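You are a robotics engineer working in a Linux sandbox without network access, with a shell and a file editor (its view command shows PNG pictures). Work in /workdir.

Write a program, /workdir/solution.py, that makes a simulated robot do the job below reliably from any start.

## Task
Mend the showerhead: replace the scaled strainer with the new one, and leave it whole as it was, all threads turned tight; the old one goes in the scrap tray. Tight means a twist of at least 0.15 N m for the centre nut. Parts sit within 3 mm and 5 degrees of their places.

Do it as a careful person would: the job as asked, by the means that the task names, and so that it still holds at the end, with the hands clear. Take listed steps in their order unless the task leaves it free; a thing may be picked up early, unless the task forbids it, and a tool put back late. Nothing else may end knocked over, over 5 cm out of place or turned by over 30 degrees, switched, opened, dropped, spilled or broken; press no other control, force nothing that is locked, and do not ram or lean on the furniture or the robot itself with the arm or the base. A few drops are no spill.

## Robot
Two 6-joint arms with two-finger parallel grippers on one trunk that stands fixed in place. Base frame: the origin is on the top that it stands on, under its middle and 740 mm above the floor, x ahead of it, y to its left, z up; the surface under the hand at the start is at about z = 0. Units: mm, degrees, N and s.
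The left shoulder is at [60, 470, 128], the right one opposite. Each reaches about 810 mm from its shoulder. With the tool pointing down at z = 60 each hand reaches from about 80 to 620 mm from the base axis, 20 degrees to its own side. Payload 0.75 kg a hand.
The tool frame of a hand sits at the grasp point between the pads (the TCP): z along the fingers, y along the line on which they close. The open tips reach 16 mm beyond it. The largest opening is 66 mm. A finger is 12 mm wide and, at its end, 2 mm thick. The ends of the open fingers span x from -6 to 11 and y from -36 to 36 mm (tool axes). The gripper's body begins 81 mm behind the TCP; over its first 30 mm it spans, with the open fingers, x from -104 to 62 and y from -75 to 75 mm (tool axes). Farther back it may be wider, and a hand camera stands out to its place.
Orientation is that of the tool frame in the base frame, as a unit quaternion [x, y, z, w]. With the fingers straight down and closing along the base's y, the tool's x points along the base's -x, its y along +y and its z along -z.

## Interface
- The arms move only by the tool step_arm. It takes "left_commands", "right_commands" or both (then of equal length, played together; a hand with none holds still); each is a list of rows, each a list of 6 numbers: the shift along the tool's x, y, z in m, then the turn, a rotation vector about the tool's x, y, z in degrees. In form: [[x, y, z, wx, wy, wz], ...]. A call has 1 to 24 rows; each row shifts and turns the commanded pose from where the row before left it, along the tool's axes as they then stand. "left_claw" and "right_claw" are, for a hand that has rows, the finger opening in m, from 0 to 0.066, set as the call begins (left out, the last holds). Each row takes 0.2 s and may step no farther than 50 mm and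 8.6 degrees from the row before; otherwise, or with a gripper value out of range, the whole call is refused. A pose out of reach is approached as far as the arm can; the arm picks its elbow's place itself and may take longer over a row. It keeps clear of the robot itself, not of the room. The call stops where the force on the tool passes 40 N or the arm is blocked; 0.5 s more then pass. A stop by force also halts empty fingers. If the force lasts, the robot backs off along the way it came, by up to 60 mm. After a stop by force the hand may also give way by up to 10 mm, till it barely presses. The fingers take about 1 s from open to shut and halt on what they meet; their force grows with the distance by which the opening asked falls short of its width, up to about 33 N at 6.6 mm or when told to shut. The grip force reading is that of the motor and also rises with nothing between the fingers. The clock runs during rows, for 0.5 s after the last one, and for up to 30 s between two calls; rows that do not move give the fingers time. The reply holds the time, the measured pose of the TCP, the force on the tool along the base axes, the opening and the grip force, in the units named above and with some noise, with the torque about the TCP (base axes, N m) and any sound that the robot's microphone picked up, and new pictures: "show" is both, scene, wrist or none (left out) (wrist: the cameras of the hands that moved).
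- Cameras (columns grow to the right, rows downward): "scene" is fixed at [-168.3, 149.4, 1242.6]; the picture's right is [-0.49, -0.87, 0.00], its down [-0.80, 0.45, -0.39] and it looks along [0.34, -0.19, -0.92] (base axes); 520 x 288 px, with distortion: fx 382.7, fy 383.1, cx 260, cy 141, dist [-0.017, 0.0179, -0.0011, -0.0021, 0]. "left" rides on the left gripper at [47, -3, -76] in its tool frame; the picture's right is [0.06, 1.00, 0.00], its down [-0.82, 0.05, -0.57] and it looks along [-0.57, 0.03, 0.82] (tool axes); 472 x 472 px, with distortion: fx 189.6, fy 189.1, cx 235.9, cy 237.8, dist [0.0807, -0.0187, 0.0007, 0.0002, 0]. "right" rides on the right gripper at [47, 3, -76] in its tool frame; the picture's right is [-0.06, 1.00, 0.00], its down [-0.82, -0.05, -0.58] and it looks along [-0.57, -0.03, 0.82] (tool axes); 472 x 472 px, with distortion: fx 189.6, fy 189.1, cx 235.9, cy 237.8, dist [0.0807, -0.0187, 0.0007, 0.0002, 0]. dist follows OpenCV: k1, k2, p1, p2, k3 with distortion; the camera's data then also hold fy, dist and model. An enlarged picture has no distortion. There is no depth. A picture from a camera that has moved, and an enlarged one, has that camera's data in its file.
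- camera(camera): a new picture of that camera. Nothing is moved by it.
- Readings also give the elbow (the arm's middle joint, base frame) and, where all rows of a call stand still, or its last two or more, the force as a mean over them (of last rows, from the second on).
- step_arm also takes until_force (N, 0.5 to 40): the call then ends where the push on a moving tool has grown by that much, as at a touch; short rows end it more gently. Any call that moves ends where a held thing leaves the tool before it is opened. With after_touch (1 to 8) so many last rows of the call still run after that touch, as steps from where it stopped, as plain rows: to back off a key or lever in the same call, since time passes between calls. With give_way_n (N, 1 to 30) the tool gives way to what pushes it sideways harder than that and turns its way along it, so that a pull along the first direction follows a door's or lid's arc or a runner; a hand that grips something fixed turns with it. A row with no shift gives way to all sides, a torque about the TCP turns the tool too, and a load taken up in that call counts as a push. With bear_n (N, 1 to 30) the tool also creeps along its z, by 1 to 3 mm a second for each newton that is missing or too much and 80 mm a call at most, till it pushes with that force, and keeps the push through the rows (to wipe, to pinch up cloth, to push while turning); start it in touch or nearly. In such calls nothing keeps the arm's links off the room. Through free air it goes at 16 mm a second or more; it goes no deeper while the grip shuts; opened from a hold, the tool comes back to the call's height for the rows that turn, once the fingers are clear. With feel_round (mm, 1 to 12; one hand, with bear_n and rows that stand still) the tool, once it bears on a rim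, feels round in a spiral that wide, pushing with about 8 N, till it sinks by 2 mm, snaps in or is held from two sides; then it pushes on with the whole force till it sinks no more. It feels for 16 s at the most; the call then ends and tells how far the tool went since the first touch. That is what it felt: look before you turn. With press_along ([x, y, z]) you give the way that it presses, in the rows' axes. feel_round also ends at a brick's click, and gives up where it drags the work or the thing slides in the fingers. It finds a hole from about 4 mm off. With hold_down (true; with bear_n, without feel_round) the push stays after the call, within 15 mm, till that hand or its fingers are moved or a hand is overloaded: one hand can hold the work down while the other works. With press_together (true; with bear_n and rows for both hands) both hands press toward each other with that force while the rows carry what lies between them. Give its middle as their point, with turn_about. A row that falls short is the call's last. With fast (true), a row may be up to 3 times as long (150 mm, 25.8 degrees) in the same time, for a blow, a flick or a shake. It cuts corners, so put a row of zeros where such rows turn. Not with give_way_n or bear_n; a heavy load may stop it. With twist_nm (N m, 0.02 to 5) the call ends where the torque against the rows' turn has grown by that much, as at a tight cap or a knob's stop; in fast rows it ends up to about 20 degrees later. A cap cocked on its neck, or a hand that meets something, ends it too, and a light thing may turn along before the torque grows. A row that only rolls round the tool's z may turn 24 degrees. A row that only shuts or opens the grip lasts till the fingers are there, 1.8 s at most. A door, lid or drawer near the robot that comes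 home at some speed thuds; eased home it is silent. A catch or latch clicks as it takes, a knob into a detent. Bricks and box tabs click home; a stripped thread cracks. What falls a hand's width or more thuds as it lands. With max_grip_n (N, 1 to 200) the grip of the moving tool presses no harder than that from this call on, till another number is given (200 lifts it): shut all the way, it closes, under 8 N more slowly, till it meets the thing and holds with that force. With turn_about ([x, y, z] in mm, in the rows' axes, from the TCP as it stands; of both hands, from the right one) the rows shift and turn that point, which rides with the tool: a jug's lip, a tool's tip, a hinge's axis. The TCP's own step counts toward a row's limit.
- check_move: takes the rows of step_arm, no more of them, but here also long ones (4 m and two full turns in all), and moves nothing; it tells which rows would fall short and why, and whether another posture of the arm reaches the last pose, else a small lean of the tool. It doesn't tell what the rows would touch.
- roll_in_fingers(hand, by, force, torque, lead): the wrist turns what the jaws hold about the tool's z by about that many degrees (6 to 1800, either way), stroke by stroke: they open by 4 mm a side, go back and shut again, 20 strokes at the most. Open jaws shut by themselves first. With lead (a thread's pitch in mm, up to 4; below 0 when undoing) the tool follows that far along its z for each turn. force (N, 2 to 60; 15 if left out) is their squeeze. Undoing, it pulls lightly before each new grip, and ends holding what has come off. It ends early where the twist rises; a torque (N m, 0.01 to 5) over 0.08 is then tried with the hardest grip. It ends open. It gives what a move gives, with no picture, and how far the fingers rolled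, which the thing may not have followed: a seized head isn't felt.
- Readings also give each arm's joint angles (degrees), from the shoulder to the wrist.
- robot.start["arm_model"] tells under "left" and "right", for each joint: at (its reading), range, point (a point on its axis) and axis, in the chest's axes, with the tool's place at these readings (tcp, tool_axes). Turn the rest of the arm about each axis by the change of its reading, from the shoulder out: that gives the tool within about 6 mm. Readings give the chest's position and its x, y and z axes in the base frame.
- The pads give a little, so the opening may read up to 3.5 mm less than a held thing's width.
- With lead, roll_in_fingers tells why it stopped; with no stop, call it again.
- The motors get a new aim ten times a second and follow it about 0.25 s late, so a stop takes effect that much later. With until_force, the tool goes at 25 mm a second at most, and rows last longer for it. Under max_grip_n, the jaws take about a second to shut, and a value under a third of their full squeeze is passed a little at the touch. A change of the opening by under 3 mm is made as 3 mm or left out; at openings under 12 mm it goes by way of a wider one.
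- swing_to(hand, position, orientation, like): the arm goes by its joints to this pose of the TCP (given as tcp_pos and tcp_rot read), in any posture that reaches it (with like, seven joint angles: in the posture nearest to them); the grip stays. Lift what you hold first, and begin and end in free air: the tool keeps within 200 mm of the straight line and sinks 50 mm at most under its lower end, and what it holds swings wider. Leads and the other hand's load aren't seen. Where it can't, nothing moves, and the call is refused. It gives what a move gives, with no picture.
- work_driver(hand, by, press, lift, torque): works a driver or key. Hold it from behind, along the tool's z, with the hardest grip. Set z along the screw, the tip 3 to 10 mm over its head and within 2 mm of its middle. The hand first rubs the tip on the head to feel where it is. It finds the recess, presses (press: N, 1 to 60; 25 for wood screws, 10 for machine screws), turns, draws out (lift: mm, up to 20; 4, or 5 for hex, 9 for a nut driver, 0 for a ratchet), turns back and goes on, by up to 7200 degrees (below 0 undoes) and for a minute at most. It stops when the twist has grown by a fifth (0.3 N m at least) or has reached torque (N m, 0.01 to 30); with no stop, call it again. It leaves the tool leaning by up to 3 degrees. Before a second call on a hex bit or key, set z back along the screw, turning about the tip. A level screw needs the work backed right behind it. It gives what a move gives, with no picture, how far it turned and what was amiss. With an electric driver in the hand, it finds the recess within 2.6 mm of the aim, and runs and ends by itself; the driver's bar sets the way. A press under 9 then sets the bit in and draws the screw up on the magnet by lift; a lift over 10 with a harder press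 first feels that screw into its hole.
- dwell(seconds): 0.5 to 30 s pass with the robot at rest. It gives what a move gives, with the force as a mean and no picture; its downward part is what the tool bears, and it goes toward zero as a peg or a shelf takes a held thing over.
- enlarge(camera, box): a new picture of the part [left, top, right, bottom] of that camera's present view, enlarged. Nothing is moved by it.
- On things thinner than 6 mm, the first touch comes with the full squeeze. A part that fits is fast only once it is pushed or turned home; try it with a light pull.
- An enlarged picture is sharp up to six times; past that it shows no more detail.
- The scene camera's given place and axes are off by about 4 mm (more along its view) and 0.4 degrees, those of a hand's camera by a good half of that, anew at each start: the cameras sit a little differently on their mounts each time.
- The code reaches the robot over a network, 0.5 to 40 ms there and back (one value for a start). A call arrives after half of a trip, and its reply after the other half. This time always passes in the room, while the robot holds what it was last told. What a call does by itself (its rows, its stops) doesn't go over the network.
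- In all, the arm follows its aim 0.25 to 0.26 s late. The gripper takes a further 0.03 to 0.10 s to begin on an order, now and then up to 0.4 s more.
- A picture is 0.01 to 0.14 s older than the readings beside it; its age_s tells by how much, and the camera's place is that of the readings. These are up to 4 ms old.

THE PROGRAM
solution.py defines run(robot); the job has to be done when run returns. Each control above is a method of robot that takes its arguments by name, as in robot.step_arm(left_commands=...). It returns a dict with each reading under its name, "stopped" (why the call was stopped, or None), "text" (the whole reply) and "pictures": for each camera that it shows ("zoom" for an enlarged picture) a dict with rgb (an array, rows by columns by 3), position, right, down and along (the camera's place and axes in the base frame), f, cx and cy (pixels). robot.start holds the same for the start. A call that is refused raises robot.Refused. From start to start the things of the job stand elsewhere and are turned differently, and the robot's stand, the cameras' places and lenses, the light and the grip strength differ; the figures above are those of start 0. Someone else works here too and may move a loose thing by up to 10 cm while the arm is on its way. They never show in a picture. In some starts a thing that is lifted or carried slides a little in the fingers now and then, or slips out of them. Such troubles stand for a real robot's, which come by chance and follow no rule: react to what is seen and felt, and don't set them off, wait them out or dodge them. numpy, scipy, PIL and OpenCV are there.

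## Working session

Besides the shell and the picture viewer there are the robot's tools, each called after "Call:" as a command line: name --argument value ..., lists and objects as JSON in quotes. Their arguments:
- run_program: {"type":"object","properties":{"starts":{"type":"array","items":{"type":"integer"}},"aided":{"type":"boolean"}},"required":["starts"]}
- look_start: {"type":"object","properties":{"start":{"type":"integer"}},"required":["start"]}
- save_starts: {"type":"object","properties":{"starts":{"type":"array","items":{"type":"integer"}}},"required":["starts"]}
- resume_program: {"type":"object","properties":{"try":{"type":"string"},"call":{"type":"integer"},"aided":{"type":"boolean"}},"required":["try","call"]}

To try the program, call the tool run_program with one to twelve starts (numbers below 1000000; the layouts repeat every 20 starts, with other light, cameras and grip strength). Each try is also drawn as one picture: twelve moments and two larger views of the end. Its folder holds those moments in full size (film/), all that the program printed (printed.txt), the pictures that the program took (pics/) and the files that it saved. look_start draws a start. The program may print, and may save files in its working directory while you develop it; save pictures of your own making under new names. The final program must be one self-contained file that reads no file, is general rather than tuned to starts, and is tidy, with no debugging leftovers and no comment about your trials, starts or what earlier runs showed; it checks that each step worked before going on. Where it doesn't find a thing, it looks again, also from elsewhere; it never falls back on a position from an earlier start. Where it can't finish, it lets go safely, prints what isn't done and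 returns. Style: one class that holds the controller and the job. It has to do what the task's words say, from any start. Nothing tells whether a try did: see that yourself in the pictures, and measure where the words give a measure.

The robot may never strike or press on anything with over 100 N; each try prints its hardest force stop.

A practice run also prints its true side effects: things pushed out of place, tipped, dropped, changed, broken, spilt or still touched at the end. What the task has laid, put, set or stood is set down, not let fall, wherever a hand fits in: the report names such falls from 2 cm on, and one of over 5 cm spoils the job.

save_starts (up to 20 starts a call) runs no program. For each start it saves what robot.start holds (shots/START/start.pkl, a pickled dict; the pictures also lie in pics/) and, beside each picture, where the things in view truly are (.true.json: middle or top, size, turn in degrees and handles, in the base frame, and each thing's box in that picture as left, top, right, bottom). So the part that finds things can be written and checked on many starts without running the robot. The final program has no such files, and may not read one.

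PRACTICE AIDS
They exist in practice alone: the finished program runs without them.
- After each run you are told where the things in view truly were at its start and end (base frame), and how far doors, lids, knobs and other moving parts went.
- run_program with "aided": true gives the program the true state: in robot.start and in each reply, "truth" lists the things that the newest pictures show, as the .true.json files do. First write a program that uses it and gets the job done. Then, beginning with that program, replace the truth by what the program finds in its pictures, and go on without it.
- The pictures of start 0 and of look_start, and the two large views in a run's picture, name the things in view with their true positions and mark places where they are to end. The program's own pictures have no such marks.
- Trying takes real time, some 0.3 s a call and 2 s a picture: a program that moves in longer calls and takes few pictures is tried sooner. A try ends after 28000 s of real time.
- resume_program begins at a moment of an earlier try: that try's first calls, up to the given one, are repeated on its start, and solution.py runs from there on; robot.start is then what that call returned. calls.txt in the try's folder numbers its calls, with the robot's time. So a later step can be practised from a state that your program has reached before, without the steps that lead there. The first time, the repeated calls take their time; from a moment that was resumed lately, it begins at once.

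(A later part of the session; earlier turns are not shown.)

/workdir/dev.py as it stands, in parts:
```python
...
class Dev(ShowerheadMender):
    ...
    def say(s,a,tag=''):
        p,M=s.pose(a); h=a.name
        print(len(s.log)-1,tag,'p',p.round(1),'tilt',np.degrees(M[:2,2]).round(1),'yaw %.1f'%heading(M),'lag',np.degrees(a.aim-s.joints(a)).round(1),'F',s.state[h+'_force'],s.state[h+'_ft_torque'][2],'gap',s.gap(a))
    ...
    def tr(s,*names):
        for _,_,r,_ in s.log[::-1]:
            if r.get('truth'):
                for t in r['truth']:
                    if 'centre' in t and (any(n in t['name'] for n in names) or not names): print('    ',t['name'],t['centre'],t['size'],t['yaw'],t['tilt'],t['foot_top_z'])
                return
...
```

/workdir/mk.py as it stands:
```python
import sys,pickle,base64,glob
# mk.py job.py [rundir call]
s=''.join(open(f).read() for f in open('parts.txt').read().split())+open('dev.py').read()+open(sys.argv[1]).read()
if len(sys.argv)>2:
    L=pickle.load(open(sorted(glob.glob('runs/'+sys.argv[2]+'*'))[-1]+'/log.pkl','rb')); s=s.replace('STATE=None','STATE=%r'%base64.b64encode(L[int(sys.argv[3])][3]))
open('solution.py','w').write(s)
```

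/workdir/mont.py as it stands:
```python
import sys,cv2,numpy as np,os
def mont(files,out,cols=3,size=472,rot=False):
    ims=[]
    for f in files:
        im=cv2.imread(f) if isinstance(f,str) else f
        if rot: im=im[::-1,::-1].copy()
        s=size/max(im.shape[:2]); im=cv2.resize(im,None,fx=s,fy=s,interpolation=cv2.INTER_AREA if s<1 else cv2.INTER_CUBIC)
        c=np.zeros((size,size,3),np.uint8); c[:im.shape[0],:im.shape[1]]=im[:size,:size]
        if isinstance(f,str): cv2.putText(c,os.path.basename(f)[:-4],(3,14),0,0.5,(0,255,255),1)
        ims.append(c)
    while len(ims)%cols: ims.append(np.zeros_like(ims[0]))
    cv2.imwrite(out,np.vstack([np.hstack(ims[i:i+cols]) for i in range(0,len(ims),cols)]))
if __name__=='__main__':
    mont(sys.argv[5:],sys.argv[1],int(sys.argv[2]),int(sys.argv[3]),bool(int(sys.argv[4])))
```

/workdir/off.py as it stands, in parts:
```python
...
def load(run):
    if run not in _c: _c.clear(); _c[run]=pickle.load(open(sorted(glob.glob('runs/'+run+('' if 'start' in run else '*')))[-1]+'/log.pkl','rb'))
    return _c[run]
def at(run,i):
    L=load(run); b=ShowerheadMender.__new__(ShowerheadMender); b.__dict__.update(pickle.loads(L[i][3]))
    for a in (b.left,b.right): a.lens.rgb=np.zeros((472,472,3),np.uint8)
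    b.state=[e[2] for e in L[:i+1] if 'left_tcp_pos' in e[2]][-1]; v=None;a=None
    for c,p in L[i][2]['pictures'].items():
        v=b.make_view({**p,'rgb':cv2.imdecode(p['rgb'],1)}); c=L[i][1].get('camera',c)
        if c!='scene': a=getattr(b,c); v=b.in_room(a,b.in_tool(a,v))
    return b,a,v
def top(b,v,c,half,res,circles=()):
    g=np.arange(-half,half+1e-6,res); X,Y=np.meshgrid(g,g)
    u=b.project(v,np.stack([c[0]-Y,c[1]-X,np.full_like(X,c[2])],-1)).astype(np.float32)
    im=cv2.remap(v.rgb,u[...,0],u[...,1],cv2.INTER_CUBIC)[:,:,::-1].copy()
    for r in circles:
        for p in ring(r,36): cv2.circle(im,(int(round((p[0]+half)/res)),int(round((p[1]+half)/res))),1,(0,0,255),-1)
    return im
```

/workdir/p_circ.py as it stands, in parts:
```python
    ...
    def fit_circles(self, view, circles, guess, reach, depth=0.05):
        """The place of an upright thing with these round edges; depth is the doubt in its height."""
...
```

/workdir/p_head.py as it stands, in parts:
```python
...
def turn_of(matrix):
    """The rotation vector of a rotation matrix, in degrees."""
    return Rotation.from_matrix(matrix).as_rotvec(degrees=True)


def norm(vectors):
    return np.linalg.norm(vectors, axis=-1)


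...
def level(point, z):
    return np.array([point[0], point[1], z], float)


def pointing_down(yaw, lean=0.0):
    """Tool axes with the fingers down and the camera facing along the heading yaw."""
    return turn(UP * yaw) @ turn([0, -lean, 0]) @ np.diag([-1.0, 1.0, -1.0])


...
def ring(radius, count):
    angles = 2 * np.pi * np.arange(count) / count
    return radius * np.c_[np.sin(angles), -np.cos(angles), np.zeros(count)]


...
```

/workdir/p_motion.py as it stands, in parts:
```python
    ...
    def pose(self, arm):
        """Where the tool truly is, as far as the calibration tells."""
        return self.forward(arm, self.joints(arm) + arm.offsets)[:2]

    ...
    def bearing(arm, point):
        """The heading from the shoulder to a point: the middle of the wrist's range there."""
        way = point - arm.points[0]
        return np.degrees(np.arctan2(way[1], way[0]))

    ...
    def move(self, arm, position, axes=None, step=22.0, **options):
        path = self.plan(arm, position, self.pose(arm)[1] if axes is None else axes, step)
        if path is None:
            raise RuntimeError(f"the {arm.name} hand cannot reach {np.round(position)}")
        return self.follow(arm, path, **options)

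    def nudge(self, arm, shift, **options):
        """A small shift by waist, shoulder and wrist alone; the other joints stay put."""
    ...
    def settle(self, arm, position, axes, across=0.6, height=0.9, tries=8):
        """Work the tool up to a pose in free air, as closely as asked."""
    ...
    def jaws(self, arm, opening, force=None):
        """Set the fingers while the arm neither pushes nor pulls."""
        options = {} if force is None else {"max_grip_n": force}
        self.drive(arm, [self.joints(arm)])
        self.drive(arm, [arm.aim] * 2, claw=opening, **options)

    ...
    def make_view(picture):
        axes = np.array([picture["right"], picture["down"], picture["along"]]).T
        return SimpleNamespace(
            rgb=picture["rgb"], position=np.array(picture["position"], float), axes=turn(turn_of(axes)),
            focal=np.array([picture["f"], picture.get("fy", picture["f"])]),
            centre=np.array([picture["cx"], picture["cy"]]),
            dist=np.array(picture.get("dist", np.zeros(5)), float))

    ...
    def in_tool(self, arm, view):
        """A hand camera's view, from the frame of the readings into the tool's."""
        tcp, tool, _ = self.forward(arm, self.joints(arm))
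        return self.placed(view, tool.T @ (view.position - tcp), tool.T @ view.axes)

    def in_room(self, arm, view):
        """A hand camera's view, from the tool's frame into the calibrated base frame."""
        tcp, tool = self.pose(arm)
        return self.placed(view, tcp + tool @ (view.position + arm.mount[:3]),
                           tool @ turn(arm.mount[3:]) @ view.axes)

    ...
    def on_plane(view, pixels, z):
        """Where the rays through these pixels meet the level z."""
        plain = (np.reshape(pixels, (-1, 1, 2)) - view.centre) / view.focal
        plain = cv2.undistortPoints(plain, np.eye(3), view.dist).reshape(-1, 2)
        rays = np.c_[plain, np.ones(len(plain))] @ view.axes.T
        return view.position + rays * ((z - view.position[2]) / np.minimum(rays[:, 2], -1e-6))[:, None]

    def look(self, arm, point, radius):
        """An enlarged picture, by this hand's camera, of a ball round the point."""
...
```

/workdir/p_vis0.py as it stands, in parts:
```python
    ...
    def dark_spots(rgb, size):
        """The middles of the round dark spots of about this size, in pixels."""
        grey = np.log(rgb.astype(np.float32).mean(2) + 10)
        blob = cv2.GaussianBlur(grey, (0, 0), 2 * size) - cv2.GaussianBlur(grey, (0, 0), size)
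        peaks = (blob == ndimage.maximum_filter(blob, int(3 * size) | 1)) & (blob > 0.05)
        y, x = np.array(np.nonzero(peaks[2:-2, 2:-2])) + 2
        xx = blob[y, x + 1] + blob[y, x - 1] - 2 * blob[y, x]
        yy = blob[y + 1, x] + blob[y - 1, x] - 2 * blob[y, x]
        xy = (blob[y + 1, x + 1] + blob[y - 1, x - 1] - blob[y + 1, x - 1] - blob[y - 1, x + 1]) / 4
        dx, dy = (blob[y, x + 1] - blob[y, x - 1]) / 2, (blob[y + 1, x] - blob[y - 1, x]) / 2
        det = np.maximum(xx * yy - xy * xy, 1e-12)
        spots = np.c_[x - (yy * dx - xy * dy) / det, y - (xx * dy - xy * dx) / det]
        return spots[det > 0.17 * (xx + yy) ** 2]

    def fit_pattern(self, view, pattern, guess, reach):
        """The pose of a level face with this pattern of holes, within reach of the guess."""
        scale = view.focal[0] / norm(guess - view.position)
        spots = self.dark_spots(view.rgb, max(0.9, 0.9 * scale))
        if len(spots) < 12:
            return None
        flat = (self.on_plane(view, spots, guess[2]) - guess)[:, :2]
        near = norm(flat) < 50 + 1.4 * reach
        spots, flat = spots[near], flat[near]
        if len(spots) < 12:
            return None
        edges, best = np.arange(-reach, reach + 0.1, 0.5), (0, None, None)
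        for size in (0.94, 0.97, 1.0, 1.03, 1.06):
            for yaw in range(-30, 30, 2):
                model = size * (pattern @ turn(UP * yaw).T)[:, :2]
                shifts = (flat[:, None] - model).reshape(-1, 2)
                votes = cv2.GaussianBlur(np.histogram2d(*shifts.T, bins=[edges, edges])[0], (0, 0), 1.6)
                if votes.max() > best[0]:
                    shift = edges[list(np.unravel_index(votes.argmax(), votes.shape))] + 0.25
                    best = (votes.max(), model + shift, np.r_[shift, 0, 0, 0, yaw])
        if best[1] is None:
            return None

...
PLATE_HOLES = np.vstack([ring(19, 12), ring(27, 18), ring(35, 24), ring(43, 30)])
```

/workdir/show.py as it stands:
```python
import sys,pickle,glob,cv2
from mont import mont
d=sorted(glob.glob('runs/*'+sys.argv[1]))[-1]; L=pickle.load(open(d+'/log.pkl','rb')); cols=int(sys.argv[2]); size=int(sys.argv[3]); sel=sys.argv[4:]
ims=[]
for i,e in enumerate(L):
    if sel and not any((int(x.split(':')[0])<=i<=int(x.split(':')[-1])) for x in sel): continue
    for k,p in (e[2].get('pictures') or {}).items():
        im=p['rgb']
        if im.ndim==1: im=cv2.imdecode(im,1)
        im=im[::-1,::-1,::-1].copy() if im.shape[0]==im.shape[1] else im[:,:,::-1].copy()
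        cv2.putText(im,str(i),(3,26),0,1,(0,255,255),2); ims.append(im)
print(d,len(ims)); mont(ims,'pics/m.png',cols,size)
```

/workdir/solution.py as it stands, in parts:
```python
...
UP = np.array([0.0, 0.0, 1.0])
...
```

View /workdir/pics/m.png

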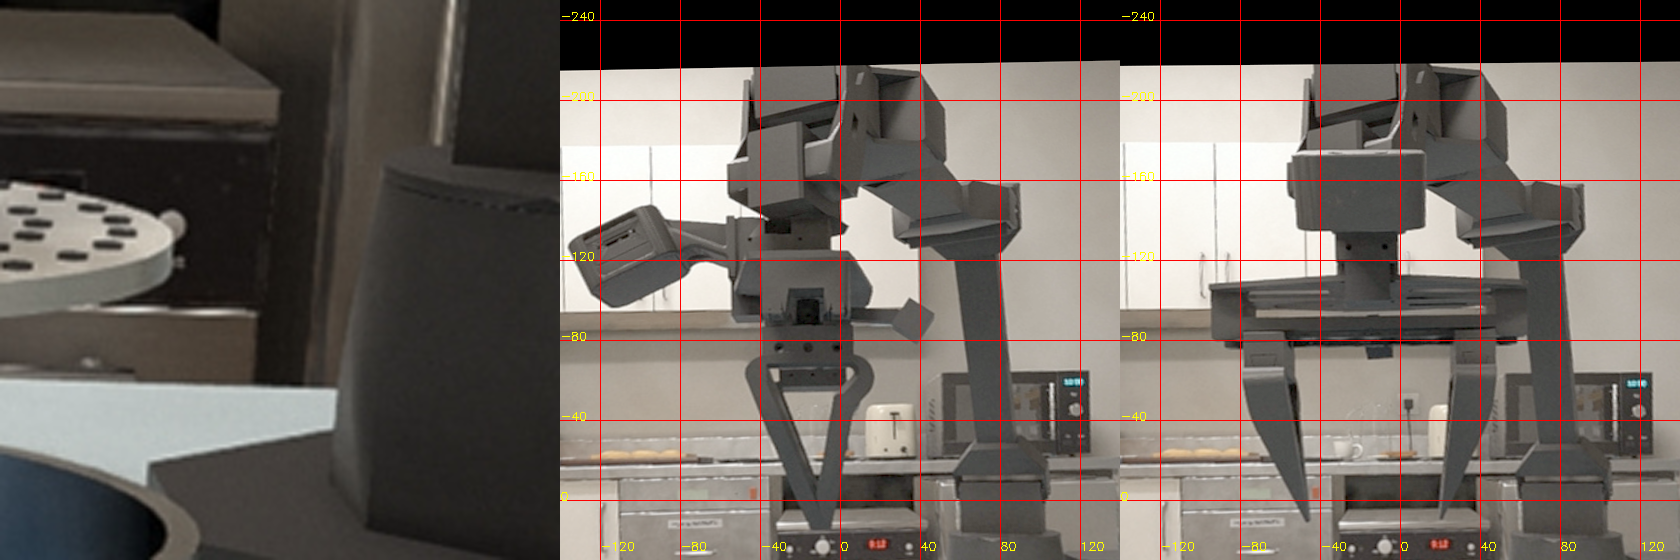

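```bash
cd /workdir && python3 - <<'E'
from off import *
L=load('009'); idx=[(i,e[1].get('camera')) for i,e in enumerate(L) if e[0]=='enlarge']; print(idx)
ims=[]
own=[i for i,c in idx if c=='right']; spy=[i for i,c in idx if c=='left']
for i in own[1:3]+own[5:6]:
    b,a,v=at('009',i); b2,_,_=at('009',own[5]); a.offsets,a.mount=b2.right.offsets,b2.right.mount
    p=L[i][2]['pictures']['zoom']; v=b.in_room(a,b.in_tool(a,b.make_view({**p,'rgb':cv2.imdecode(p['rgb'],1)})))
    H=b.fit_pattern(v,PLATE_HOLES,b2.H,8).centre
    f=b.fit_circles(v,[(13,13)],H+UP*11,5); print(i,f.centre-H,f.share,f.debug,v.position-H)
    ims.append(top(b,v,H+UP*24,25,.1,[13]))
b,a,v=at('009',own[-1]); p,M=b.pose(a); g=p+M[:,2]*18; f=b.fit_circles(v,[(13,13)],g,5); print(M.T@(f.centre-p),f.share,f.debug); ims.append(top(b,v,g+UP*13,25,.1,[13]))
for i in spy[-3::2]:
    b,a,v=at('009',i); ims.append(v.rgb[::-1,::-1,::-1].copy())
b,a,v=at('010',7); ims.append(top(b,v,level(b.H,24)+[-104.6,-.3,0],25,.1,[13]))
b,a,v=at('010',10); ims.append(top(b,v,level(b.H,24)+[-104.6,-.9,0],25,.1,[13]))
mont(ims,'pics/m.png',4,480)
E
```

```text
[(4, 'right'), (6, 'right'), (8, 'right'), (10, 'right'), (12, 'right'), (15, 'right'), (23, 'right'), (38, 'right'), (46, 'right'), (62, 'right'), (69, 'right'), (78, 'left'), (84, 'right'), (92, 'left'), (98, 'right'), (102, 'left'), (113, 'right'), (117, 'left'), (123, 'right'), (129, 'left'), (131, 'left'), (133, 'left'), (134, 'right')]
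6 [-0.4   0.51 10.98] 0.5777777777777777 [(13, -0.11, 52)] [-21.14 -55.7  182.67]
8 [-0.54  0.23 11.04] 0.5444444444444444 [(13, 0.26, 49)] [ 47.69 -19.98 124.88]
15 [ 0.77 -0.15 10.99] 0.7777777777777778 [(13, -0.03, 70)] [-22.01  41.41 103.05]
[-0.15  0.78 17.99] 0.8222222222222222 [(13, -0.01, 74)]
```

View /workdir/pics/m.png

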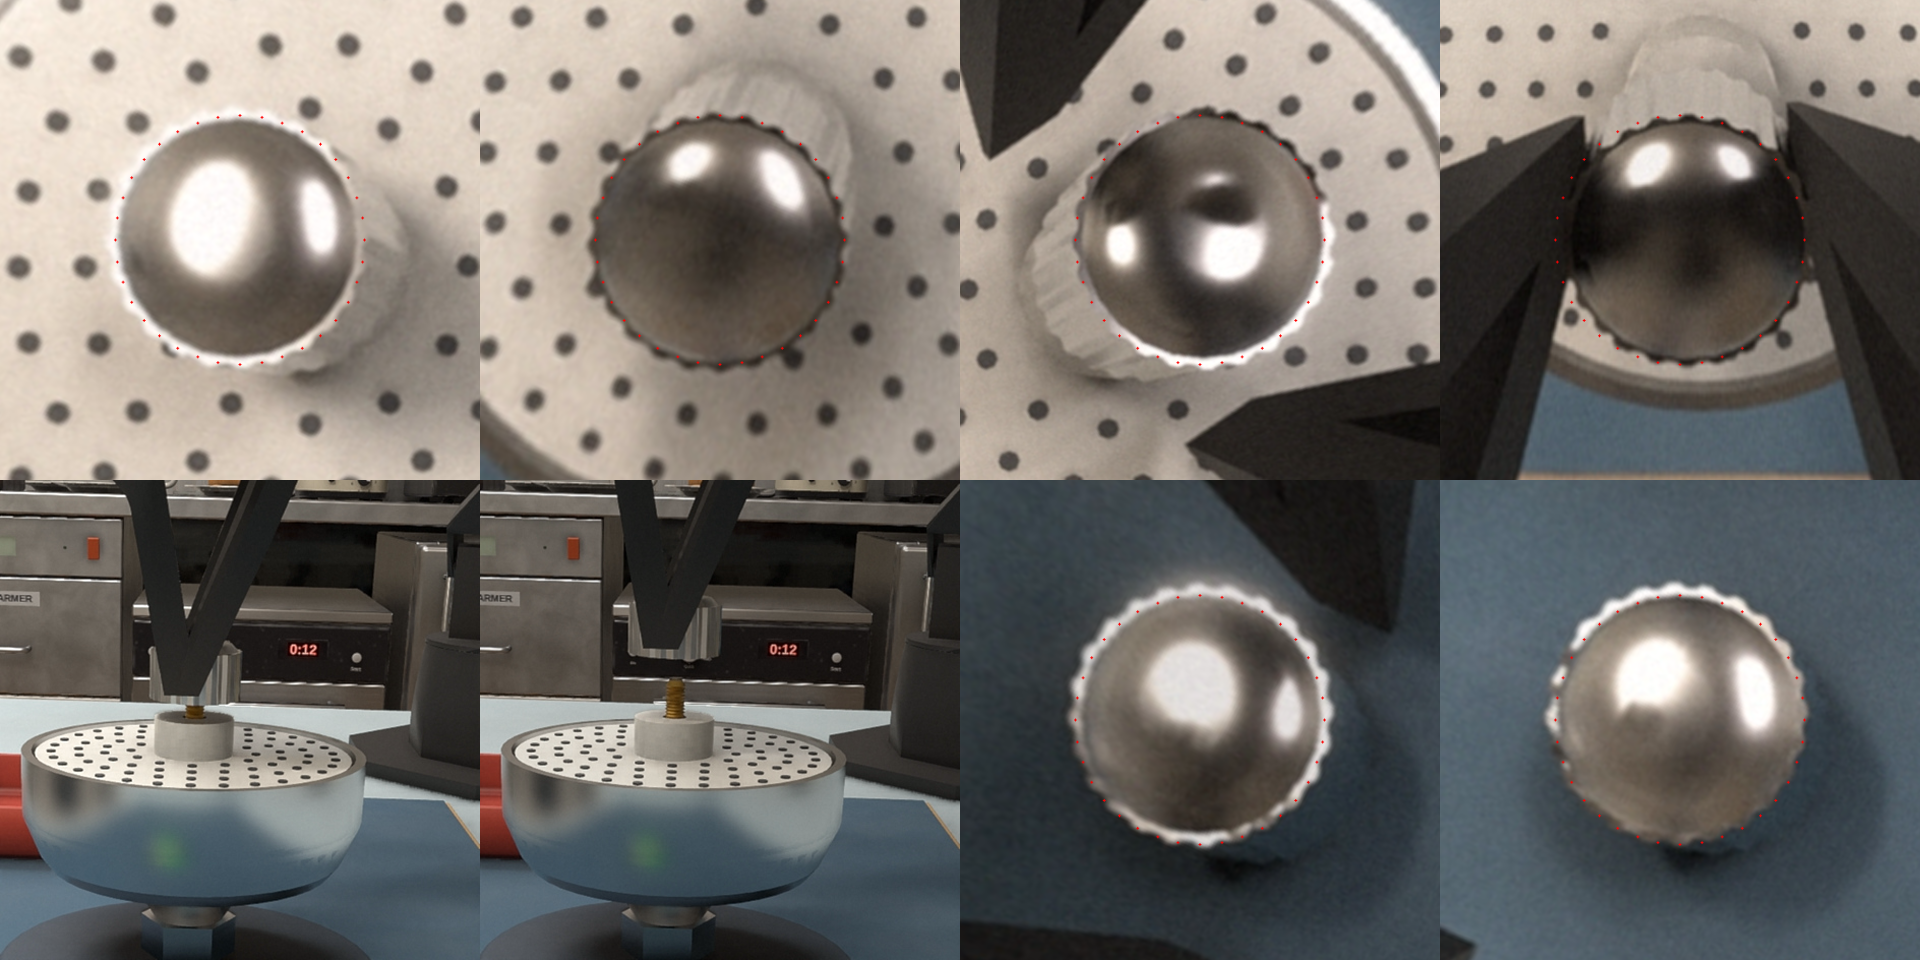

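```bash
cd /workdir
grep -E "turned|pull" runs/009_start0/out.txt | cut -c1-200
python3 - <<'E'
s=open('p_vis0.py').read()
s=s.replace("def fit_pattern(self, view, pattern, guess, reach):","def fit_pattern(self, view, pattern, guess, reach, size=0.9):").replace("max(0.9, 0.9 * scale)","max(0.9, size * scale)").replace("for size in (0.94","for zoom in (0.94").replace("model = size *","model = zoom *")
s+="SPREADER_HOLES = np.vstack([ring(21, 12), ring(32.5, 12)])\n"
open('p_vis0.py','w').write(s)
E
python3 - <<'E'
from off import *
for r1,r2 in ((21,32.5),(21,32),(21,33),(20.8,32)):
  for i,g in ((2,[0,0,80]),(6,[0,0,80]),(11,[0,0,124]),(21,[-71,-236,14])):
    b,a,v=at('011',i); H=level(b.H,0); f=b.fit_pattern(v,np.vstack([ring(r1,12),ring(r2,12)]),H+g,8,1.7); c=b.fit_circles(v,[(40,3),(12,13),(3.5,13)],H+g-UP*3,5,3)
    print(r1,r2,i,f and (f.centre-H,turn_of(f.axes),f.share),c.centre-H,c.share)
E
```

```text
18 turned p [258.1 -38.6 122. ] tilt [-0.4 -0.2] yaw -176.4 lag [-0.1 -0.5  0.1 -0.  -0.1 -0.7] F [5.2, 10.9, 6.0] -0.05 gap 24.5
26 turned p [258.2 -38.7 122.1] tilt [ 0.  -0.3] yaw -176.7 lag [-0.  -0.4 -0.1  0.   0.1 -0.6] F [2.1, 5.3, 0.9] -0.07 gap 24.1
42 turned p [257.6 -38.7 124. ] tilt [ 0.3 -0.4] yaw -176.5 lag [-0.1 -0.4 -0.   0.1 -0.1 -1. ] F [2.2, 4.4, 2.4] -0.04 gap 24.5
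57 turned p [259.4 -38.6 125.9] tilt [0.3 0.2] yaw -176.2 lag [-0.  -0.4  0.3  0.1 -0.4 -0.7] F [-0.4, 0.0, -2.4] -0.03 gap 24.5
65 turned p [256.6 -38.9 124.8] tilt [ 0.2 -0.2] yaw -176.5 lag [-0.1 -0.4 -0.2 -0.1 -0.  -0.7] F [-2.8, -3.0, -2.2] -0.04 gap 24.1
77 turned p [260.7 -38.5 126.7] tilt [0.9 0.2] yaw -177.1 lag [ 0.2 -0.4  0.1  0.2  0.2 -0.6] F [1.9, 2.7, -8.6] -0.05 gap 24.3
79 pull p [260.8 -38.6 126.7] tilt [0.9 0.2] yaw -177.2 lag [ 0.  -1.4 -0.   0.   0.  -0.1] F [-1.5, -2.4, -14.5] -0.01 gap 24.3
91 turned p [259.4 -38.4 127.4] tilt [ 0.1 -0.3] yaw -176.0 lag [ 0.  -0.4  0.1  0.3  0.1 -0.5] F [2.8, 5.3, 0.8] -0.04 gap 24.3
93 pull p [259.4 -38.4 127.4] tilt [ 0.1 -0.3] yaw -175.9 lag [-0.  -1.4 -0.   0.   0.   0.1] F [0.8, 4.1, -1.0] 0.01 gap 24.3
101 turned p [260.3 -38.6 129.8] tilt [ 0.4 -0.1] yaw -176.4 lag [ 0.2 -0.3  0.1  0.2  0.1 -1. ] F [2.8, 4.8, 1.1] -0.04 gap 24.8
103 pull p [260.4 -38.6 129.9] tilt [ 0.5 -0.1] yaw -176.3 lag [-0.  -1.4  0.   0.   0.   0.1] F [4.2, 7.2, -5.7] 0.01 gap 24.8
116 turned p [258.5 -38.8 126.5] tilt [0.1 0.5] yaw -177.1 lag [ 0.  -0.4 -0.1 -0.1  0.2 -0.9] F [0.4, 1.9, -4.4] -0.04 gap 24.3
118 pull p [258.5 -38.8 126.5] tilt [0.2 0.5] yaw -177.0 lag [-0.  -1.5 -0.   0.1  0.  -0. ] F [1.6, 3.6, -9.0] 0.05 gap 24.3
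128 turned p [259.4 -38.3 130.3] tilt [0.3 0.3] yaw -176.8 lag [ 0.  -0.4  0.4  0.1 -0.3 -0.9] F [4.3, 10.1, 5.5] -0.02 gap 24.7
130 pull p [259.3 -38.4 133.2] tilt [0.4 0.6] yaw -176.8 lag [ 0.  -1.1 -0.1 -0.   0.   0. ] F [5.9, 14.9, -0.3] -0.01 gap 24.7
21 32.5 2 (array([-0.69, -0.57, 80.89]), array([ -2.21,   0.72, -29.64]), np.float64(0.9583333333333334)) [-0.49 -0.31 77.  ] 0.837037037037037
21 32.5 6 None [-0.37 -0.03 77.02] 0.8
21 32.5 11 (array([ -0.63,   1.  , 122.96]), array([-1.14,  0.13, -2.75]), np.float64(0.5416666666666666)) [ -0.27   1.52 118.58] 0.7518518518518519
21 32.5 21 (array([ -71.55, -236.43,   15.14]), array([-1.19,  0.49, -2.99]), np.float64(1.0)) [ -71.25 -235.93   10.56] 0.9185185185185185
21 32 2 None [-0.49 -0.31 77.  ] 0.837037037037037
21 32 6 None [-0.37 -0.03 77.02] 0.8
21 32 11 (array([ -0.92,   0.39, 124.05]), array([-1.47,  0.82, -2.78]), np.float64(0.3333333333333333)) [ -0.27   1.52 118.58] 0.7518518518518519
21 32 21 (array([ -71.34, -236.03,   14.  ]), array([ 0.78, -0.23, -2.93]), np.float64(0.6666666666666666)) [ -71.25 -235.93   10.56] 0.9185185185185185
21 33 2 (array([-0.49, -0.24, 79.57]), array([ -0.75,   0.64, -29.6 ]), np.float64(0.8333333333333334)) [-0.49 -0.31 77.  ] 0.837037037037037
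21 33 6 (array([-0.32, -0.08, 79.71]), array([ -0.98,   0.4 , -29.78]), np.float64(0.4583333333333333)) [-0.37 -0.03 77.02] 0.8
21 33 11 (array([ -0.35,   1.5 , 121.66]), array([-0.51,  0.24, -2.7 ]), np.float64(0.5833333333333334)) [ -0.27   1.52 118.58] 0.7518518518518519
21 33 21 (array([ -71.28, -235.94,   13.42]), array([-1.05,  0.51, -2.97]), np.float64(1.0)) [ -71.25 -235.93   10.56] 0.9185185185185185
20.8 32 2 (array([-0.95, -1.06, 82.88]), array([ -2.54,   0.73, -29.64]), np.float64(0.875)) [-0.49 -0.31 77.  ] 0.837037037037037
20.8 32 6 None [-0.37 -0.03 77.02] 0.8
20.8 32 11 None [ -0.27   1.52 118.58] 0.7518518518518519
20.8 32 21 None [ -71.25 -235.93   10.56] 0.9185185185185185
```

```bash
cd /workdir && python3 - <<'E'
from off import *
for i,g in ((2,[0,0,80]),(6,[0,0,80]),(11,[0,0,124]),(21,[-71,-236,14])):
  b,a,v=at('011',i); H=level(b.H,0); c=b.fit_circles(v,[(39.9,3),(12,13),(3.5,13)],H+g-UP*3,5,3).centre+UP*3
  for size in (1.2,1.5,1.8):
    sp=b.dark_spots(v.rgb,size*v.focal[0]/norm(c-v.position)); r=norm(b.on_plane(v,sp,c[2])-c)
    print(i,size,[(k.sum(),np.median(r[k]).round(2),r[k].std().round(2)) for k in (abs(r-21)<1,abs(r-33)<1)])
  for size in (1.2,1.5):
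   for r1,r2 in ((21,33),(20.8,32.8)):
    f=b.fit_pattern(v,np.vstack([ring(r1,12),ring(r2,12)]),H+g,8,size); print('   ',size,r1,f and (f.centre-c,turn_of(f.axes),f.share))
E
```

```text
2 1.2 [(np.int64(12), np.float64(21.1), np.float64(0.19)), (np.int64(10), np.float64(32.48), np.float64(0.54))]
2 1.5 [(np.int64(12), np.float64(20.97), np.float64(0.09)), (np.int64(10), np.float64(32.8), np.float64(0.31))]
2 1.8 [(np.int64(12), np.float64(20.92), np.float64(0.09)), (np.int64(8), np.float64(32.79), np.float64(0.25))]
    1.2 21 (array([-0.14, -0.23,  0.45]), array([ -1.49,   1.  , -29.55]), np.float64(0.75))
    1.2 20.8 None
    1.5 21 (array([ 0.03,  0.11, -0.63]), array([ -1.01,   0.69, -29.59]), np.float64(0.9583333333333334))
    1.5 20.8 (array([-0.09, -0.13,  0.31]), array([ -0.75,   0.7 , -29.59]), np.float64(0.9583333333333334))
6 1.2 [(np.int64(9), np.float64(21.14), np.float64(0.47)), (np.int64(7), np.float64(32.66), np.float64(0.57))]
6 1.5 [(np.int64(8), np.float64(21.03), np.float64(0.27)), (np.int64(7), np.float64(32.83), np.float64(0.22))]
6 1.8 [(np.int64(7), np.float64(21.02), np.float64(0.32)), (np.int64(6), np.float64(32.86), np.float64(0.29))]
    1.2 21 None
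    1.2 20.8 (array([-0.16, -0.6 , -0.07]), array([  0.96,   2.39, -29.06]), np.float64(0.375))
    1.5 21 None
    1.5 20.8 None
11 1.2 [(np.int64(8), np.float64(21.28), np.float64(0.3)), (np.int64(8), np.float64(33.03), np.float64(0.59))]
11 1.5 [(np.int64(7), np.float64(21.07), np.float64(0.14)), (np.int64(8), np.float64(32.88), np.float64(0.11))]
11 1.8 [(np.int64(7), np.float64(21.02), np.float64(0.13)), (np.int64(8), np.float64(32.9), np.float64(0.11))]
    1.2 21 None
    1.2 20.8 None
    1.5 21 (array([-0.05,  0.05, -0.04]), array([-0.48,  0.24, -2.72]), np.float64(0.5833333333333334))
    1.5 20.8 None
21 1.2 [(np.int64(12), np.float64(21.05), np.float64(0.23)), (np.int64(13), np.float64(32.69), np.float64(0.48))]
21 1.5 [(np.int64(12), np.float64(20.95), np.float64(0.1)), (np.int64(12), np.float64(32.88), np.float64(0.2))]
21 1.8 [(np.int64(12), np.float64(20.91), np.float64(0.11)), (np.int64(12), np.float64(32.85), np.float64(0.27))]
    1.2 21 (array([-0.2 , -0.29,  0.46]), array([-0.64,  0.23, -2.94]), np.float64(0.9166666666666666))
    1.2 20.8 (array([-0.37, -0.6 ,  1.54]), array([-0.63,  0.2 , -2.95]), np.float64(0.9166666666666666))
    1.5 21 (array([-0.01,  0.05, -0.31]), array([-0.96,  0.4 , -2.98]), np.float64(1.0))
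    1.5 20.8 (array([-0.16, -0.22,  0.65]), array([-0.89,  0.39, -2.97]), np.float64(1.0))
```

```bash
cd /workdir && python3 - <<'E'
s=open('p_vis0.py').read()
s=s.replace("rgb.astype(np.float32).mean(2) + 10","rgb @ np.float32([0, 0.35, 0.65]) + 10").replace("ring(21, 12), ring(32.5, 12)","ring(20.95, 12), ring(32.9, 12)")
open('p_vis0.py','w').write(s)
E
cat > j4.py <<'E'
def job(b):
    a,o=b.a,b.o; H=level(b.H,0); y0=b.bearing(a,H); M=pointing_down(y0)
    NEW=[(19.6,13.5),(17,14),(7,14),(3.5,14)]; NUT=[(12.8,14)]
    def fit(name,v,g,reach,held=False):
        if name=='new': return b.fit_circles(v,NEW,g,reach,3 if held else .05)
        if name=='nut': return b.fit_circles(v,NUT,g,reach)
        f=b.fit_pattern(v,PLATE_HOLES if name=='plate' else SPREADER_HOLES,g+UP*3,reach,.9 if name=='plate' else 1.9)
        f.centre=f.centre-f.axes[:,2]*3; return f
    R=dict(new=28,nut=22,plate=55,spreader=48)
    # relay the new strainer with the uncalibrated left hand is skipped: lean the right one
    def pick(name,P,z,op,sh,M,force=20):
        T=lambda P:P+UP*(z-11)-M@[sh,0,11]
        b.move(a,level(b.pose(a)[0],165)); b.move(a,level(T(P),165),M,claw=op); b.move(a,T(P)+UP*40,M)
        f=fit(name,b.look(a,P+UP*10,R[name]+5),P,8); print(name,'found',f.centre-H,turn_of(f.axes),f.share); P=level(f.centre,11)
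        b.settle(a,T(P)+UP*10,M,across=1.5,height=2); b.settle(a,T(P),M); b.say(a); p0,M0=b.pose(a)
        b.jaws(a,0,force); b.say(a,'grip'); p,A=b.pose(a); off=A.T@(P-p)
        b.move(a,p+UP*20,M,step=4); b.move(a,level(p,165),M)
        p,A=b.pose(a); f=fit(name,b.look(a,p+A@off+UP*10,R[name]),p+A@off,5,True); print('in hand',off,A.T@(f.centre-p),turn_of(f.axes),f.share)
        return A.T@(f.centre-p)
    def insert(name,off,M,seat,op):
        S=b.S; T=S-M@off
        b.move(a,level(T,165),M); b.move(a,T+UP*12,M,step=5)
        for k in range(4):
            n=len(b.log); b.settle(a,T+UP*3,M,across=.45,height=1.2); b.say(a,'above %d'%(len(b.log)-n)); p,A=b.pose(a); print('err',p+A@off-S); b.look(o,S,20); b.tr(name,'showerhead ')
            b.nudge(a,level(S,111)-(p+A@off),free=False); b.say(a,'try'); p,A=b.pose(a); print('err',p+A@off-S); b.look(o,S,20); b.tr(name)
            if (p+A@off)[2]<113: break
        b.move(a,level(T,T[2]-115+seat+5),M,step=2.5,free=False); b.say(a,'near'); p,A=b.pose(a); print('err',p+A@off-level(S,seat))
        b.nudge(a,UP*(seat-2-(p+A@off)[2]),free=False); b.say(a,'down'); p,A=b.pose(a); print('err',p+A@off-level(S,seat)); b.look(a,level(S,seat+10),55); b.tr(name)
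        if op:
            b.jaws(a,op); b.move(a,level(T,150),M,step=5); stud(); b.tr(name)
    def stud():
        v=b.look(a,level(H,100),55); f=b.fit_circles(v,[(2,0)],level(H,115),4); b.S=f.centre; print('stud',f.centre-H,f.share)
    b.move(a,level(H,150),M); stud()
    b.move(o,H+[0,330,230],pointing_down(-90)); b.move(o,H+[0,330,133],pointing_down(-90,35))
    L=pointing_down(y0,20)
    b.move(o,H+[0,400,233],pointing_down(-90,35))
    off=pick('new',H+[25.6,125.3,11],20,54,3,L,15); b.move(a,level(H,165),L); b.move(o,H+[0,270,133],pointing_down(-90,35)); insert('new',off,L,63,52)
    off=pick('spreader',H+[-71.3,-236,11],20.5,42,3,M); insert('spreader',off,M,77,42)
    off=pick('plate',H+[-70.3,-130.7,11],21,42,3,M); insert('plate',off,M,90,42)
    off=b.off=pick('nut',H+[-104.6,-.5,11],19,42,0,M,25); insert('nut',off,pointing_down(y0+120),110,0)
E
python3 mk.py j4.py 011 54
```

```text
(no output)
```

Call:
resume_program --try "011_start0" --call 235 --aided true

```text
start 0: the program ran to its end; ended at 537 s after 146 calls; force stops 0; side effects: wj rose nut is still touched; picture: runs/012_start0/film.png
truly, at the start (base frame, mm): new strainer middle [292.0, 85.0, 18.0], turned 152.0 degrees; spray plate middle [265.0, -40.0, 97.0], turned -90.0 degrees; centre nut middle [265.0, -40.0, 112.0], turned -90.0 degrees; scrap tray top [345.0, -240.0, 15.0], turned -90.0 degrees; scrap tray middle [345.0, -240.0, 24.0], turned -90.0 degrees; showerhead middle [265.0, -40.0, 63.0], turned -90.0 degrees; showerhead leaflet middle [539.0, -29.0, 133.0], turned -90.0 degrees; showerhead work board middle [275.0, -40.0, 6.0], turned -90.0 degrees
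truly, at the end (base frame, mm): new strainer middle [265.0, -41.0, 70.0], turned 155.0 degrees; water spreader middle [265.0, -41.0, 83.0], turned -93.0 degrees; spray plate middle [265.0, -41.0, 97.0], turned -93.0 degrees; centre nut middle [265.0, -40.0, 118.0], turned 27.0 degrees; showerhead middle [265.0, -40.0, 63.0], turned -90.0 degrees; showerhead work board middle [275.0, -40.0, 6.0], turned -90.0 degrees; scrap tray middle [345.0, -240.0, 24.0], turned -90.0 degrees; showerhead leaflet middle [539.0, -29.0, 133.0], turned -90.0 degrees
```

```bash
cd /workdir && cut -c1-190 runs/012_start0/out.txt; python3 show.py 012_start0 7 270
```

```text
stud [ -0.56   0.04 115.01] 0.6777777777777778
new found [ 26.02 126.3   11.03] [0. 0. 0.] 0.8805555555555555
23  p [284.1  93.   41.8] tilt [ 8.8 19.3] yaw 65.5 lag [-0.5  1.5  1.3 -0.1  0.6 -0.4] F [2.7, 12.4, 11.8] -0.24 gap 52.9
25 grip p [284.7  93.6  42.2] tilt [ 9.1 19.5] yaw 65.5 lag [-0.   0.1 -0.1  0.2  0.4 -0.1] F [2.7, 7.2, 3.0] 0.03 gap 32.3
in hand [17.03 -2.35 26.81] [24.05  0.06 24.52] [0. 0. 0.] 0.95
40 above 8 p [264.3 -26.3 149.4] tilt [ 9.1 17.4] yaw 64.9 lag [-0.1 -1.1 -0.   0.2 -0.2  0. ] F [4.6, 12.1, 0.1] -0.03 gap 31.8
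err [ 0.64 -0.37  3.11]
     new strainer [265.0, -41.0, 125.0] [40.0, 38.0, 14.0] 155.0 2 [117.0, 133.0]
     showerhead work board [275.0, -40.0, 6.0] [580.0, 300.0, 11.0] -90.0 0 [0.0, 11.0]
     showerhead leaflet [539.0, -29.0, 133.0] [420.0, 193.0, 265.0] -90.0 0 [0.0, 265.0]
42 try p [263.1 -26.5 144.8] tilt [ 8.8 16.7] yaw 65.2 lag [0.1 1.4 0.  0.1 0.  0.1] F [-2.9, -7.1, 1.4] 0.02 gap 31.8
err [-0.62 -1.07 -1.31]
     new strainer [264.0, -41.0, 121.0] [40.0, 38.0, 14.0] 155.0 1 [113.0, 128.0]
44 above 1 p [263.9 -26.  149.7] tilt [ 8.4 17.8] yaw 65.2 lag [-0.3 -1.1 -0.5  0.5 -0.2 -0.5] F [0.5, 3.5, -3.7] -0.01 gap 31.8
err [-0.03  0.03  3.42]
     new strainer [265.0, -40.0, 125.0] [40.0, 38.0, 14.0] 155.0 2 [118.0, 133.0]
     showerhead work board [275.0, -40.0, 6.0] [580.0, 300.0, 11.0] -90.0 0 [0.0, 11.0]
     showerhead leaflet [539.0, -29.0, 133.0] [420.0, 193.0, 265.0] -90.0 0 [0.0, 265.0]
46 try p [263.9 -26.9 144.9] tilt [ 8. 17.] yaw 65.3 lag [ 0.1  1.4  0.  -0.1 -0.   0.2] F [-2.2, -7.2, 2.0] 0.01 gap 31.8
err [-0.26 -1.27 -1.15]
     new strainer [264.0, -42.0, 121.0] [40.0, 38.0, 14.0] 155.0 1 [113.0, 128.0]
52 above 5 p [263.8 -26.3 149.2] tilt [ 9.  17.2] yaw 65.2 lag [-0.2 -1.1  0.   0.1 -0.3 -0.2] F [3.1, 9.1, -2.0] 0.01 gap 31.8
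err [ 0.22 -0.6   2.96]
     new strainer [264.0, -41.0, 125.0] [40.0, 38.0, 14.0] 155.0 2 [117.0, 133.0]
     showerhead work board [275.0, -40.0, 6.0] [580.0, 300.0, 11.0] -90.0 0 [0.0, 11.0]
     showerhead leaflet [539.0, -29.0, 133.0] [420.0, 193.0, 265.0] -90.0 0 [0.0, 265.0]
54 try p [263.3 -25.8 142.4] tilt [ 8.7 16.6] yaw 65.1 lag [ 0.1  1.2 -0.1  0.1  0.1 -0.2] F [0.1, -2.4, 3.3] 0.0 gap 31.8
err [-0.44 -0.46 -3.67]
     new strainer [264.0, -41.0, 118.0] [40.0, 38.0, 14.0] 155.0 3 [109.0, 126.0]
56 near p [264.4 -26.1 101.3] tilt [ 8.4 17.9] yaw 65.2 lag [-0.2  1.3  0.6  0.5 -0.4 -0.4] F [1.4, 4.5, 5.6] -0.04 gap 31.6
err [ 0.51 -0.05  6.98]
57 down p [264.7 -25.3  94.7] tilt [ 8.2 17.5] yaw 65.3 lag [-0.   1.4 -0.   0.   0.   0. ] F [-0.3, 0.2, 4.9] -0.02 gap 31.6
err [0.73 0.52 0.53]
     new strainer [265.0, -41.0, 70.0] [40.0, 38.0, 14.0] 156.0 1 [63.0, 78.0]
stud [ -0.49   0.3  115.01] 1.0
     new strainer [265.0, -41.0, 70.0] [40.0, 38.0, 14.0] 155.0 0 [63.0, 77.0]
spreader found [ -71.34 -235.97   10.6 ] [-0.94  0.35 -2.95] 0.9166666666666666
70  p [ 188.9 -272.4   31.6] tilt [-0.3  0.5] yaw 65.3 lag [ 0.3 -0.  -0.  -0.   0.2  0.2] F [2.4, 2.3, -6.1] 0.03 gap 43.7
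72 grip p [ 188.4 -272.2   31.5] tilt [-0.5  0.6] yaw 65.2 lag [-0.  -0.  -0.  -0.2 -0.  -0. ] F [2.0, 4.3, 1.1] 0.01 gap 21.6
in hand [ 3.06 -0.29 20.51] [ 3.08  0.46 21.48] [-1.4  -0.32 -2.4 ] 0.5
82 above 5 p [260.2 -36.2 139.5] tilt [-0.1 -0.1] yaw 65.1 lag [ 0.2 -0.  -0.  -0.   0.1 -0. ] F [3.3, 8.8, 4.2] 0.01 gap 21.6
err [ 0.35 -0.18  3.02]
     water spreader [266.0, -39.0, 125.0] [80.0, 78.0, 13.0] -93.0 1 [118.0, 132.0]
     showerhead work board [275.0, -40.0, 6.0] [580.0, 300.0, 11.0] -90.0 0 [0.0, 11.0]
     showerhead leaflet [539.0, -29.0, 133.0] [420.0, 193.0, 265.0] -90.0 0 [0.0, 265.0]
84 try p [259.4 -36.4 129.5] tilt [-0.6 -1.3] yaw 65.2 lag [ 0.2  0.8 -0.1 -0.  -0.1 -0. ] F [-3.3, -10.0, -2.0] 0.03 gap 21.6
err [-0.58 -0.86 -6.95]
     water spreader [265.0, -40.0, 115.0] [80.0, 78.0, 13.0] -93.0 2 [107.0, 123.0]
86 near p [259.9 -37.   99.6] tilt [-0.4 -0.5] yaw 65.2 lag [ 0.   0.7  0.5 -0.2 -0.4 -0.2] F [0.0, -0.8, 2.5] -0.05 gap 21.6
err [-0.02 -1.11  1.19]
87 down p [259.8 -36.8  98.1] tilt [-0.5 -0.7] yaw 65.2 lag [-0.   1.3  0.1 -0.  -0.  -0. ] F [-5.2, -12.4, 2.2] 0.01 gap 21.6
err [-0.21 -1.02 -0.36]
     water spreader [266.0, -41.0, 84.0] [80.0, 78.0, 13.0] -93.0 1 [77.0, 91.0]
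stud [ -0.64  -0.62 115.  ] 0.9888888888888889
     water spreader [266.0, -41.0, 84.0] [80.0, 78.0, 13.0] -93.0 0 [77.0, 90.0]
plate found [ -70.59 -130.73   10.62] [-0.13  0.23 -2.1 ] 0.8928571428571429
100  p [ 189.2 -166.9   31.4] tilt [-0.  -0.1] yaw 65.2 lag [ 0.2  1.   0.   0.   0.  -0.2] F [-2.5, -8.1, 9.2] 0.09 gap 41.7
102 grip p [ 189.8 -167.1   31.7] tilt [ 0.1 -0.2] yaw 65.0 lag [ 0.   0.   0.   0.2 -0.1 -0.2] F [1.7, 2.7, -0.3] -0.03 gap 21.6
in hand [ 3.06  0.61 20.72] [ 2.66  0.17 20.94] [ 0.68 -0.05 -1.99] 0.6428571428571429
108 above 1 p [259.4 -37.5 137.9] tilt [-0.  -0.4] yaw 65.2 lag [ 0.2 -1.3  0.7 -0.1 -0.5  0.2] F [6.5, 13.6, 2.0] 0.01 gap 21.6
err [ 0.17 -0.41  1.97]
     spray plate [265.0, -41.0, 124.0] [96.0, 93.0, 14.0] -93.0 0 [117.0, 131.0]
     showerhead work board [275.0, -40.0, 6.0] [580.0, 300.0, 11.0] -90.0 0 [0.0, 11.0]
     showerhead leaflet [539.0, -29.0, 133.0] [420.0, 193.0, 265.0] -90.0 0 [0.0, 265.0]
110 try p [258.8 -37.2 130.2] tilt [-0.4 -1.2] yaw 65.2 lag [ 0.2  0.9 -0.  -0.  -0.  -0.1] F [-2.2, -5.8, 0.6] 0.05 gap 21.6
err [-0.56 -0.47 -5.67]
     spray plate [264.0, -41.0, 116.0] [96.0, 93.0, 14.0] -92.0 1 [108.0, 125.0]
112 near p [259.7 -37.3 112.9] tilt [-0.4 -0. ] yaw 65.2 lag [ 0.  -1.4  0.4 -0.1 -0.  -0.1] F [5.5, 15.4, -0.4] -0.03 gap 21.6
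err [ 0.42 -0.08  2.  ]
113 down p [259.8 -37.4 111. ] tilt [-0.5 -0.2] yaw 65.2 lag [ 0.   1.4 -0.  -0.   0.1  0. ] F [-5.3, -9.7, 3.8] -0.02 gap 21.6
err [ 0.41 -0.22  0.05]
     spray plate [265.0, -41.0, 97.0] [96.0, 93.0, 14.0] -93.0 0 [90.0, 104.0]
stud [ -0.88  -0.27 115.01] 0.6444444444444445
     spray plate [265.0, -41.0, 97.0] [96.0, 93.0, 14.0] -93.0 0 [90.0, 104.0]
nut found [-104.83   -0.83   11.01] [0. 0. 0.] 0.7222222222222222
131  p [152.8 -40.   28.8] tilt [0.1 0.1] yaw 65.2 lag [-0.3 -1.4  0.   0.   0.  -0. ] F [-1.4, 8.3, -1.8] -0.01 gap 41.1
133 grip p [154.2 -40.4  28.9] tilt [0.2 0.1] yaw 65.2 lag [ 0.1  0.  -0.   0.2 -0.   0.1] F [-0.5, -1.1, 0.9] -0.03 gap 24.3
in hand [-0.31  0.71 17.95] [-1.16  0.06 17.95] [0. 0. 0.] 0.6111111111111112
140 above 2 p [258.7 -39.  135.3] tilt [-0.3 -0.5] yaw -174.7 lag [ 0.  -1.5  0.3 -0.  -0.4  0. ] F [-0.9, -1.3, -7.8] 0.01 gap 24.3
err [-0.19 -0.12  2.31]
     centre nut [264.0, -41.0, 126.0] [27.0, 27.0, 17.0] 27.0 1 [117.0, 134.0]
     showerhead work board [275.0, -40.0, 6.0] [580.0, 300.0, 11.0] -90.0 0 [0.0, 11.0]
     showerhead leaflet [539.0, -29.0, 133.0] [420.0, 193.0, 265.0] -90.0 0 [0.0, 265.0]
142 try p [259.7 -38.6 128. ] tilt [-0.6 -1.3] yaw -174.8 lag [ 0.1  1.   0.3  0.  -0.2  0. ] F [-5.5, -11.9, 3.5] -0.01 gap 24.5
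err [ 0.71  0.05 -4.98]
     centre nut [265.0, -40.0, 118.0] [27.0, 27.0, 17.0] 27.0 0 [110.0, 127.0]
144 near p [259.7 -38.7 128. ] tilt [-0.  -0.5] yaw -174.7 lag [ 0.2 -2.   0.7  0.  -0.2  0.2] F [7.2, 17.2, -0.6] 0.01 gap 24.3
err [0.86 0.22 0.08]
145 down p [259.7 -38.8 127.8] tilt [-0.1 -0.7] yaw -174.7 lag [-0.   1.5  0.1  0.  -0.2  0. ] F [-6.2, -13.1, 5.5] -0.03 gap 24.3
err [ 0.8   0.08 -0.13]
     centre nut [265.0, -40.0, 118.0] [27.0, 27.0, 17.0] 27.0 0 [110.0, 127.0]
runs/012_start0 29
```

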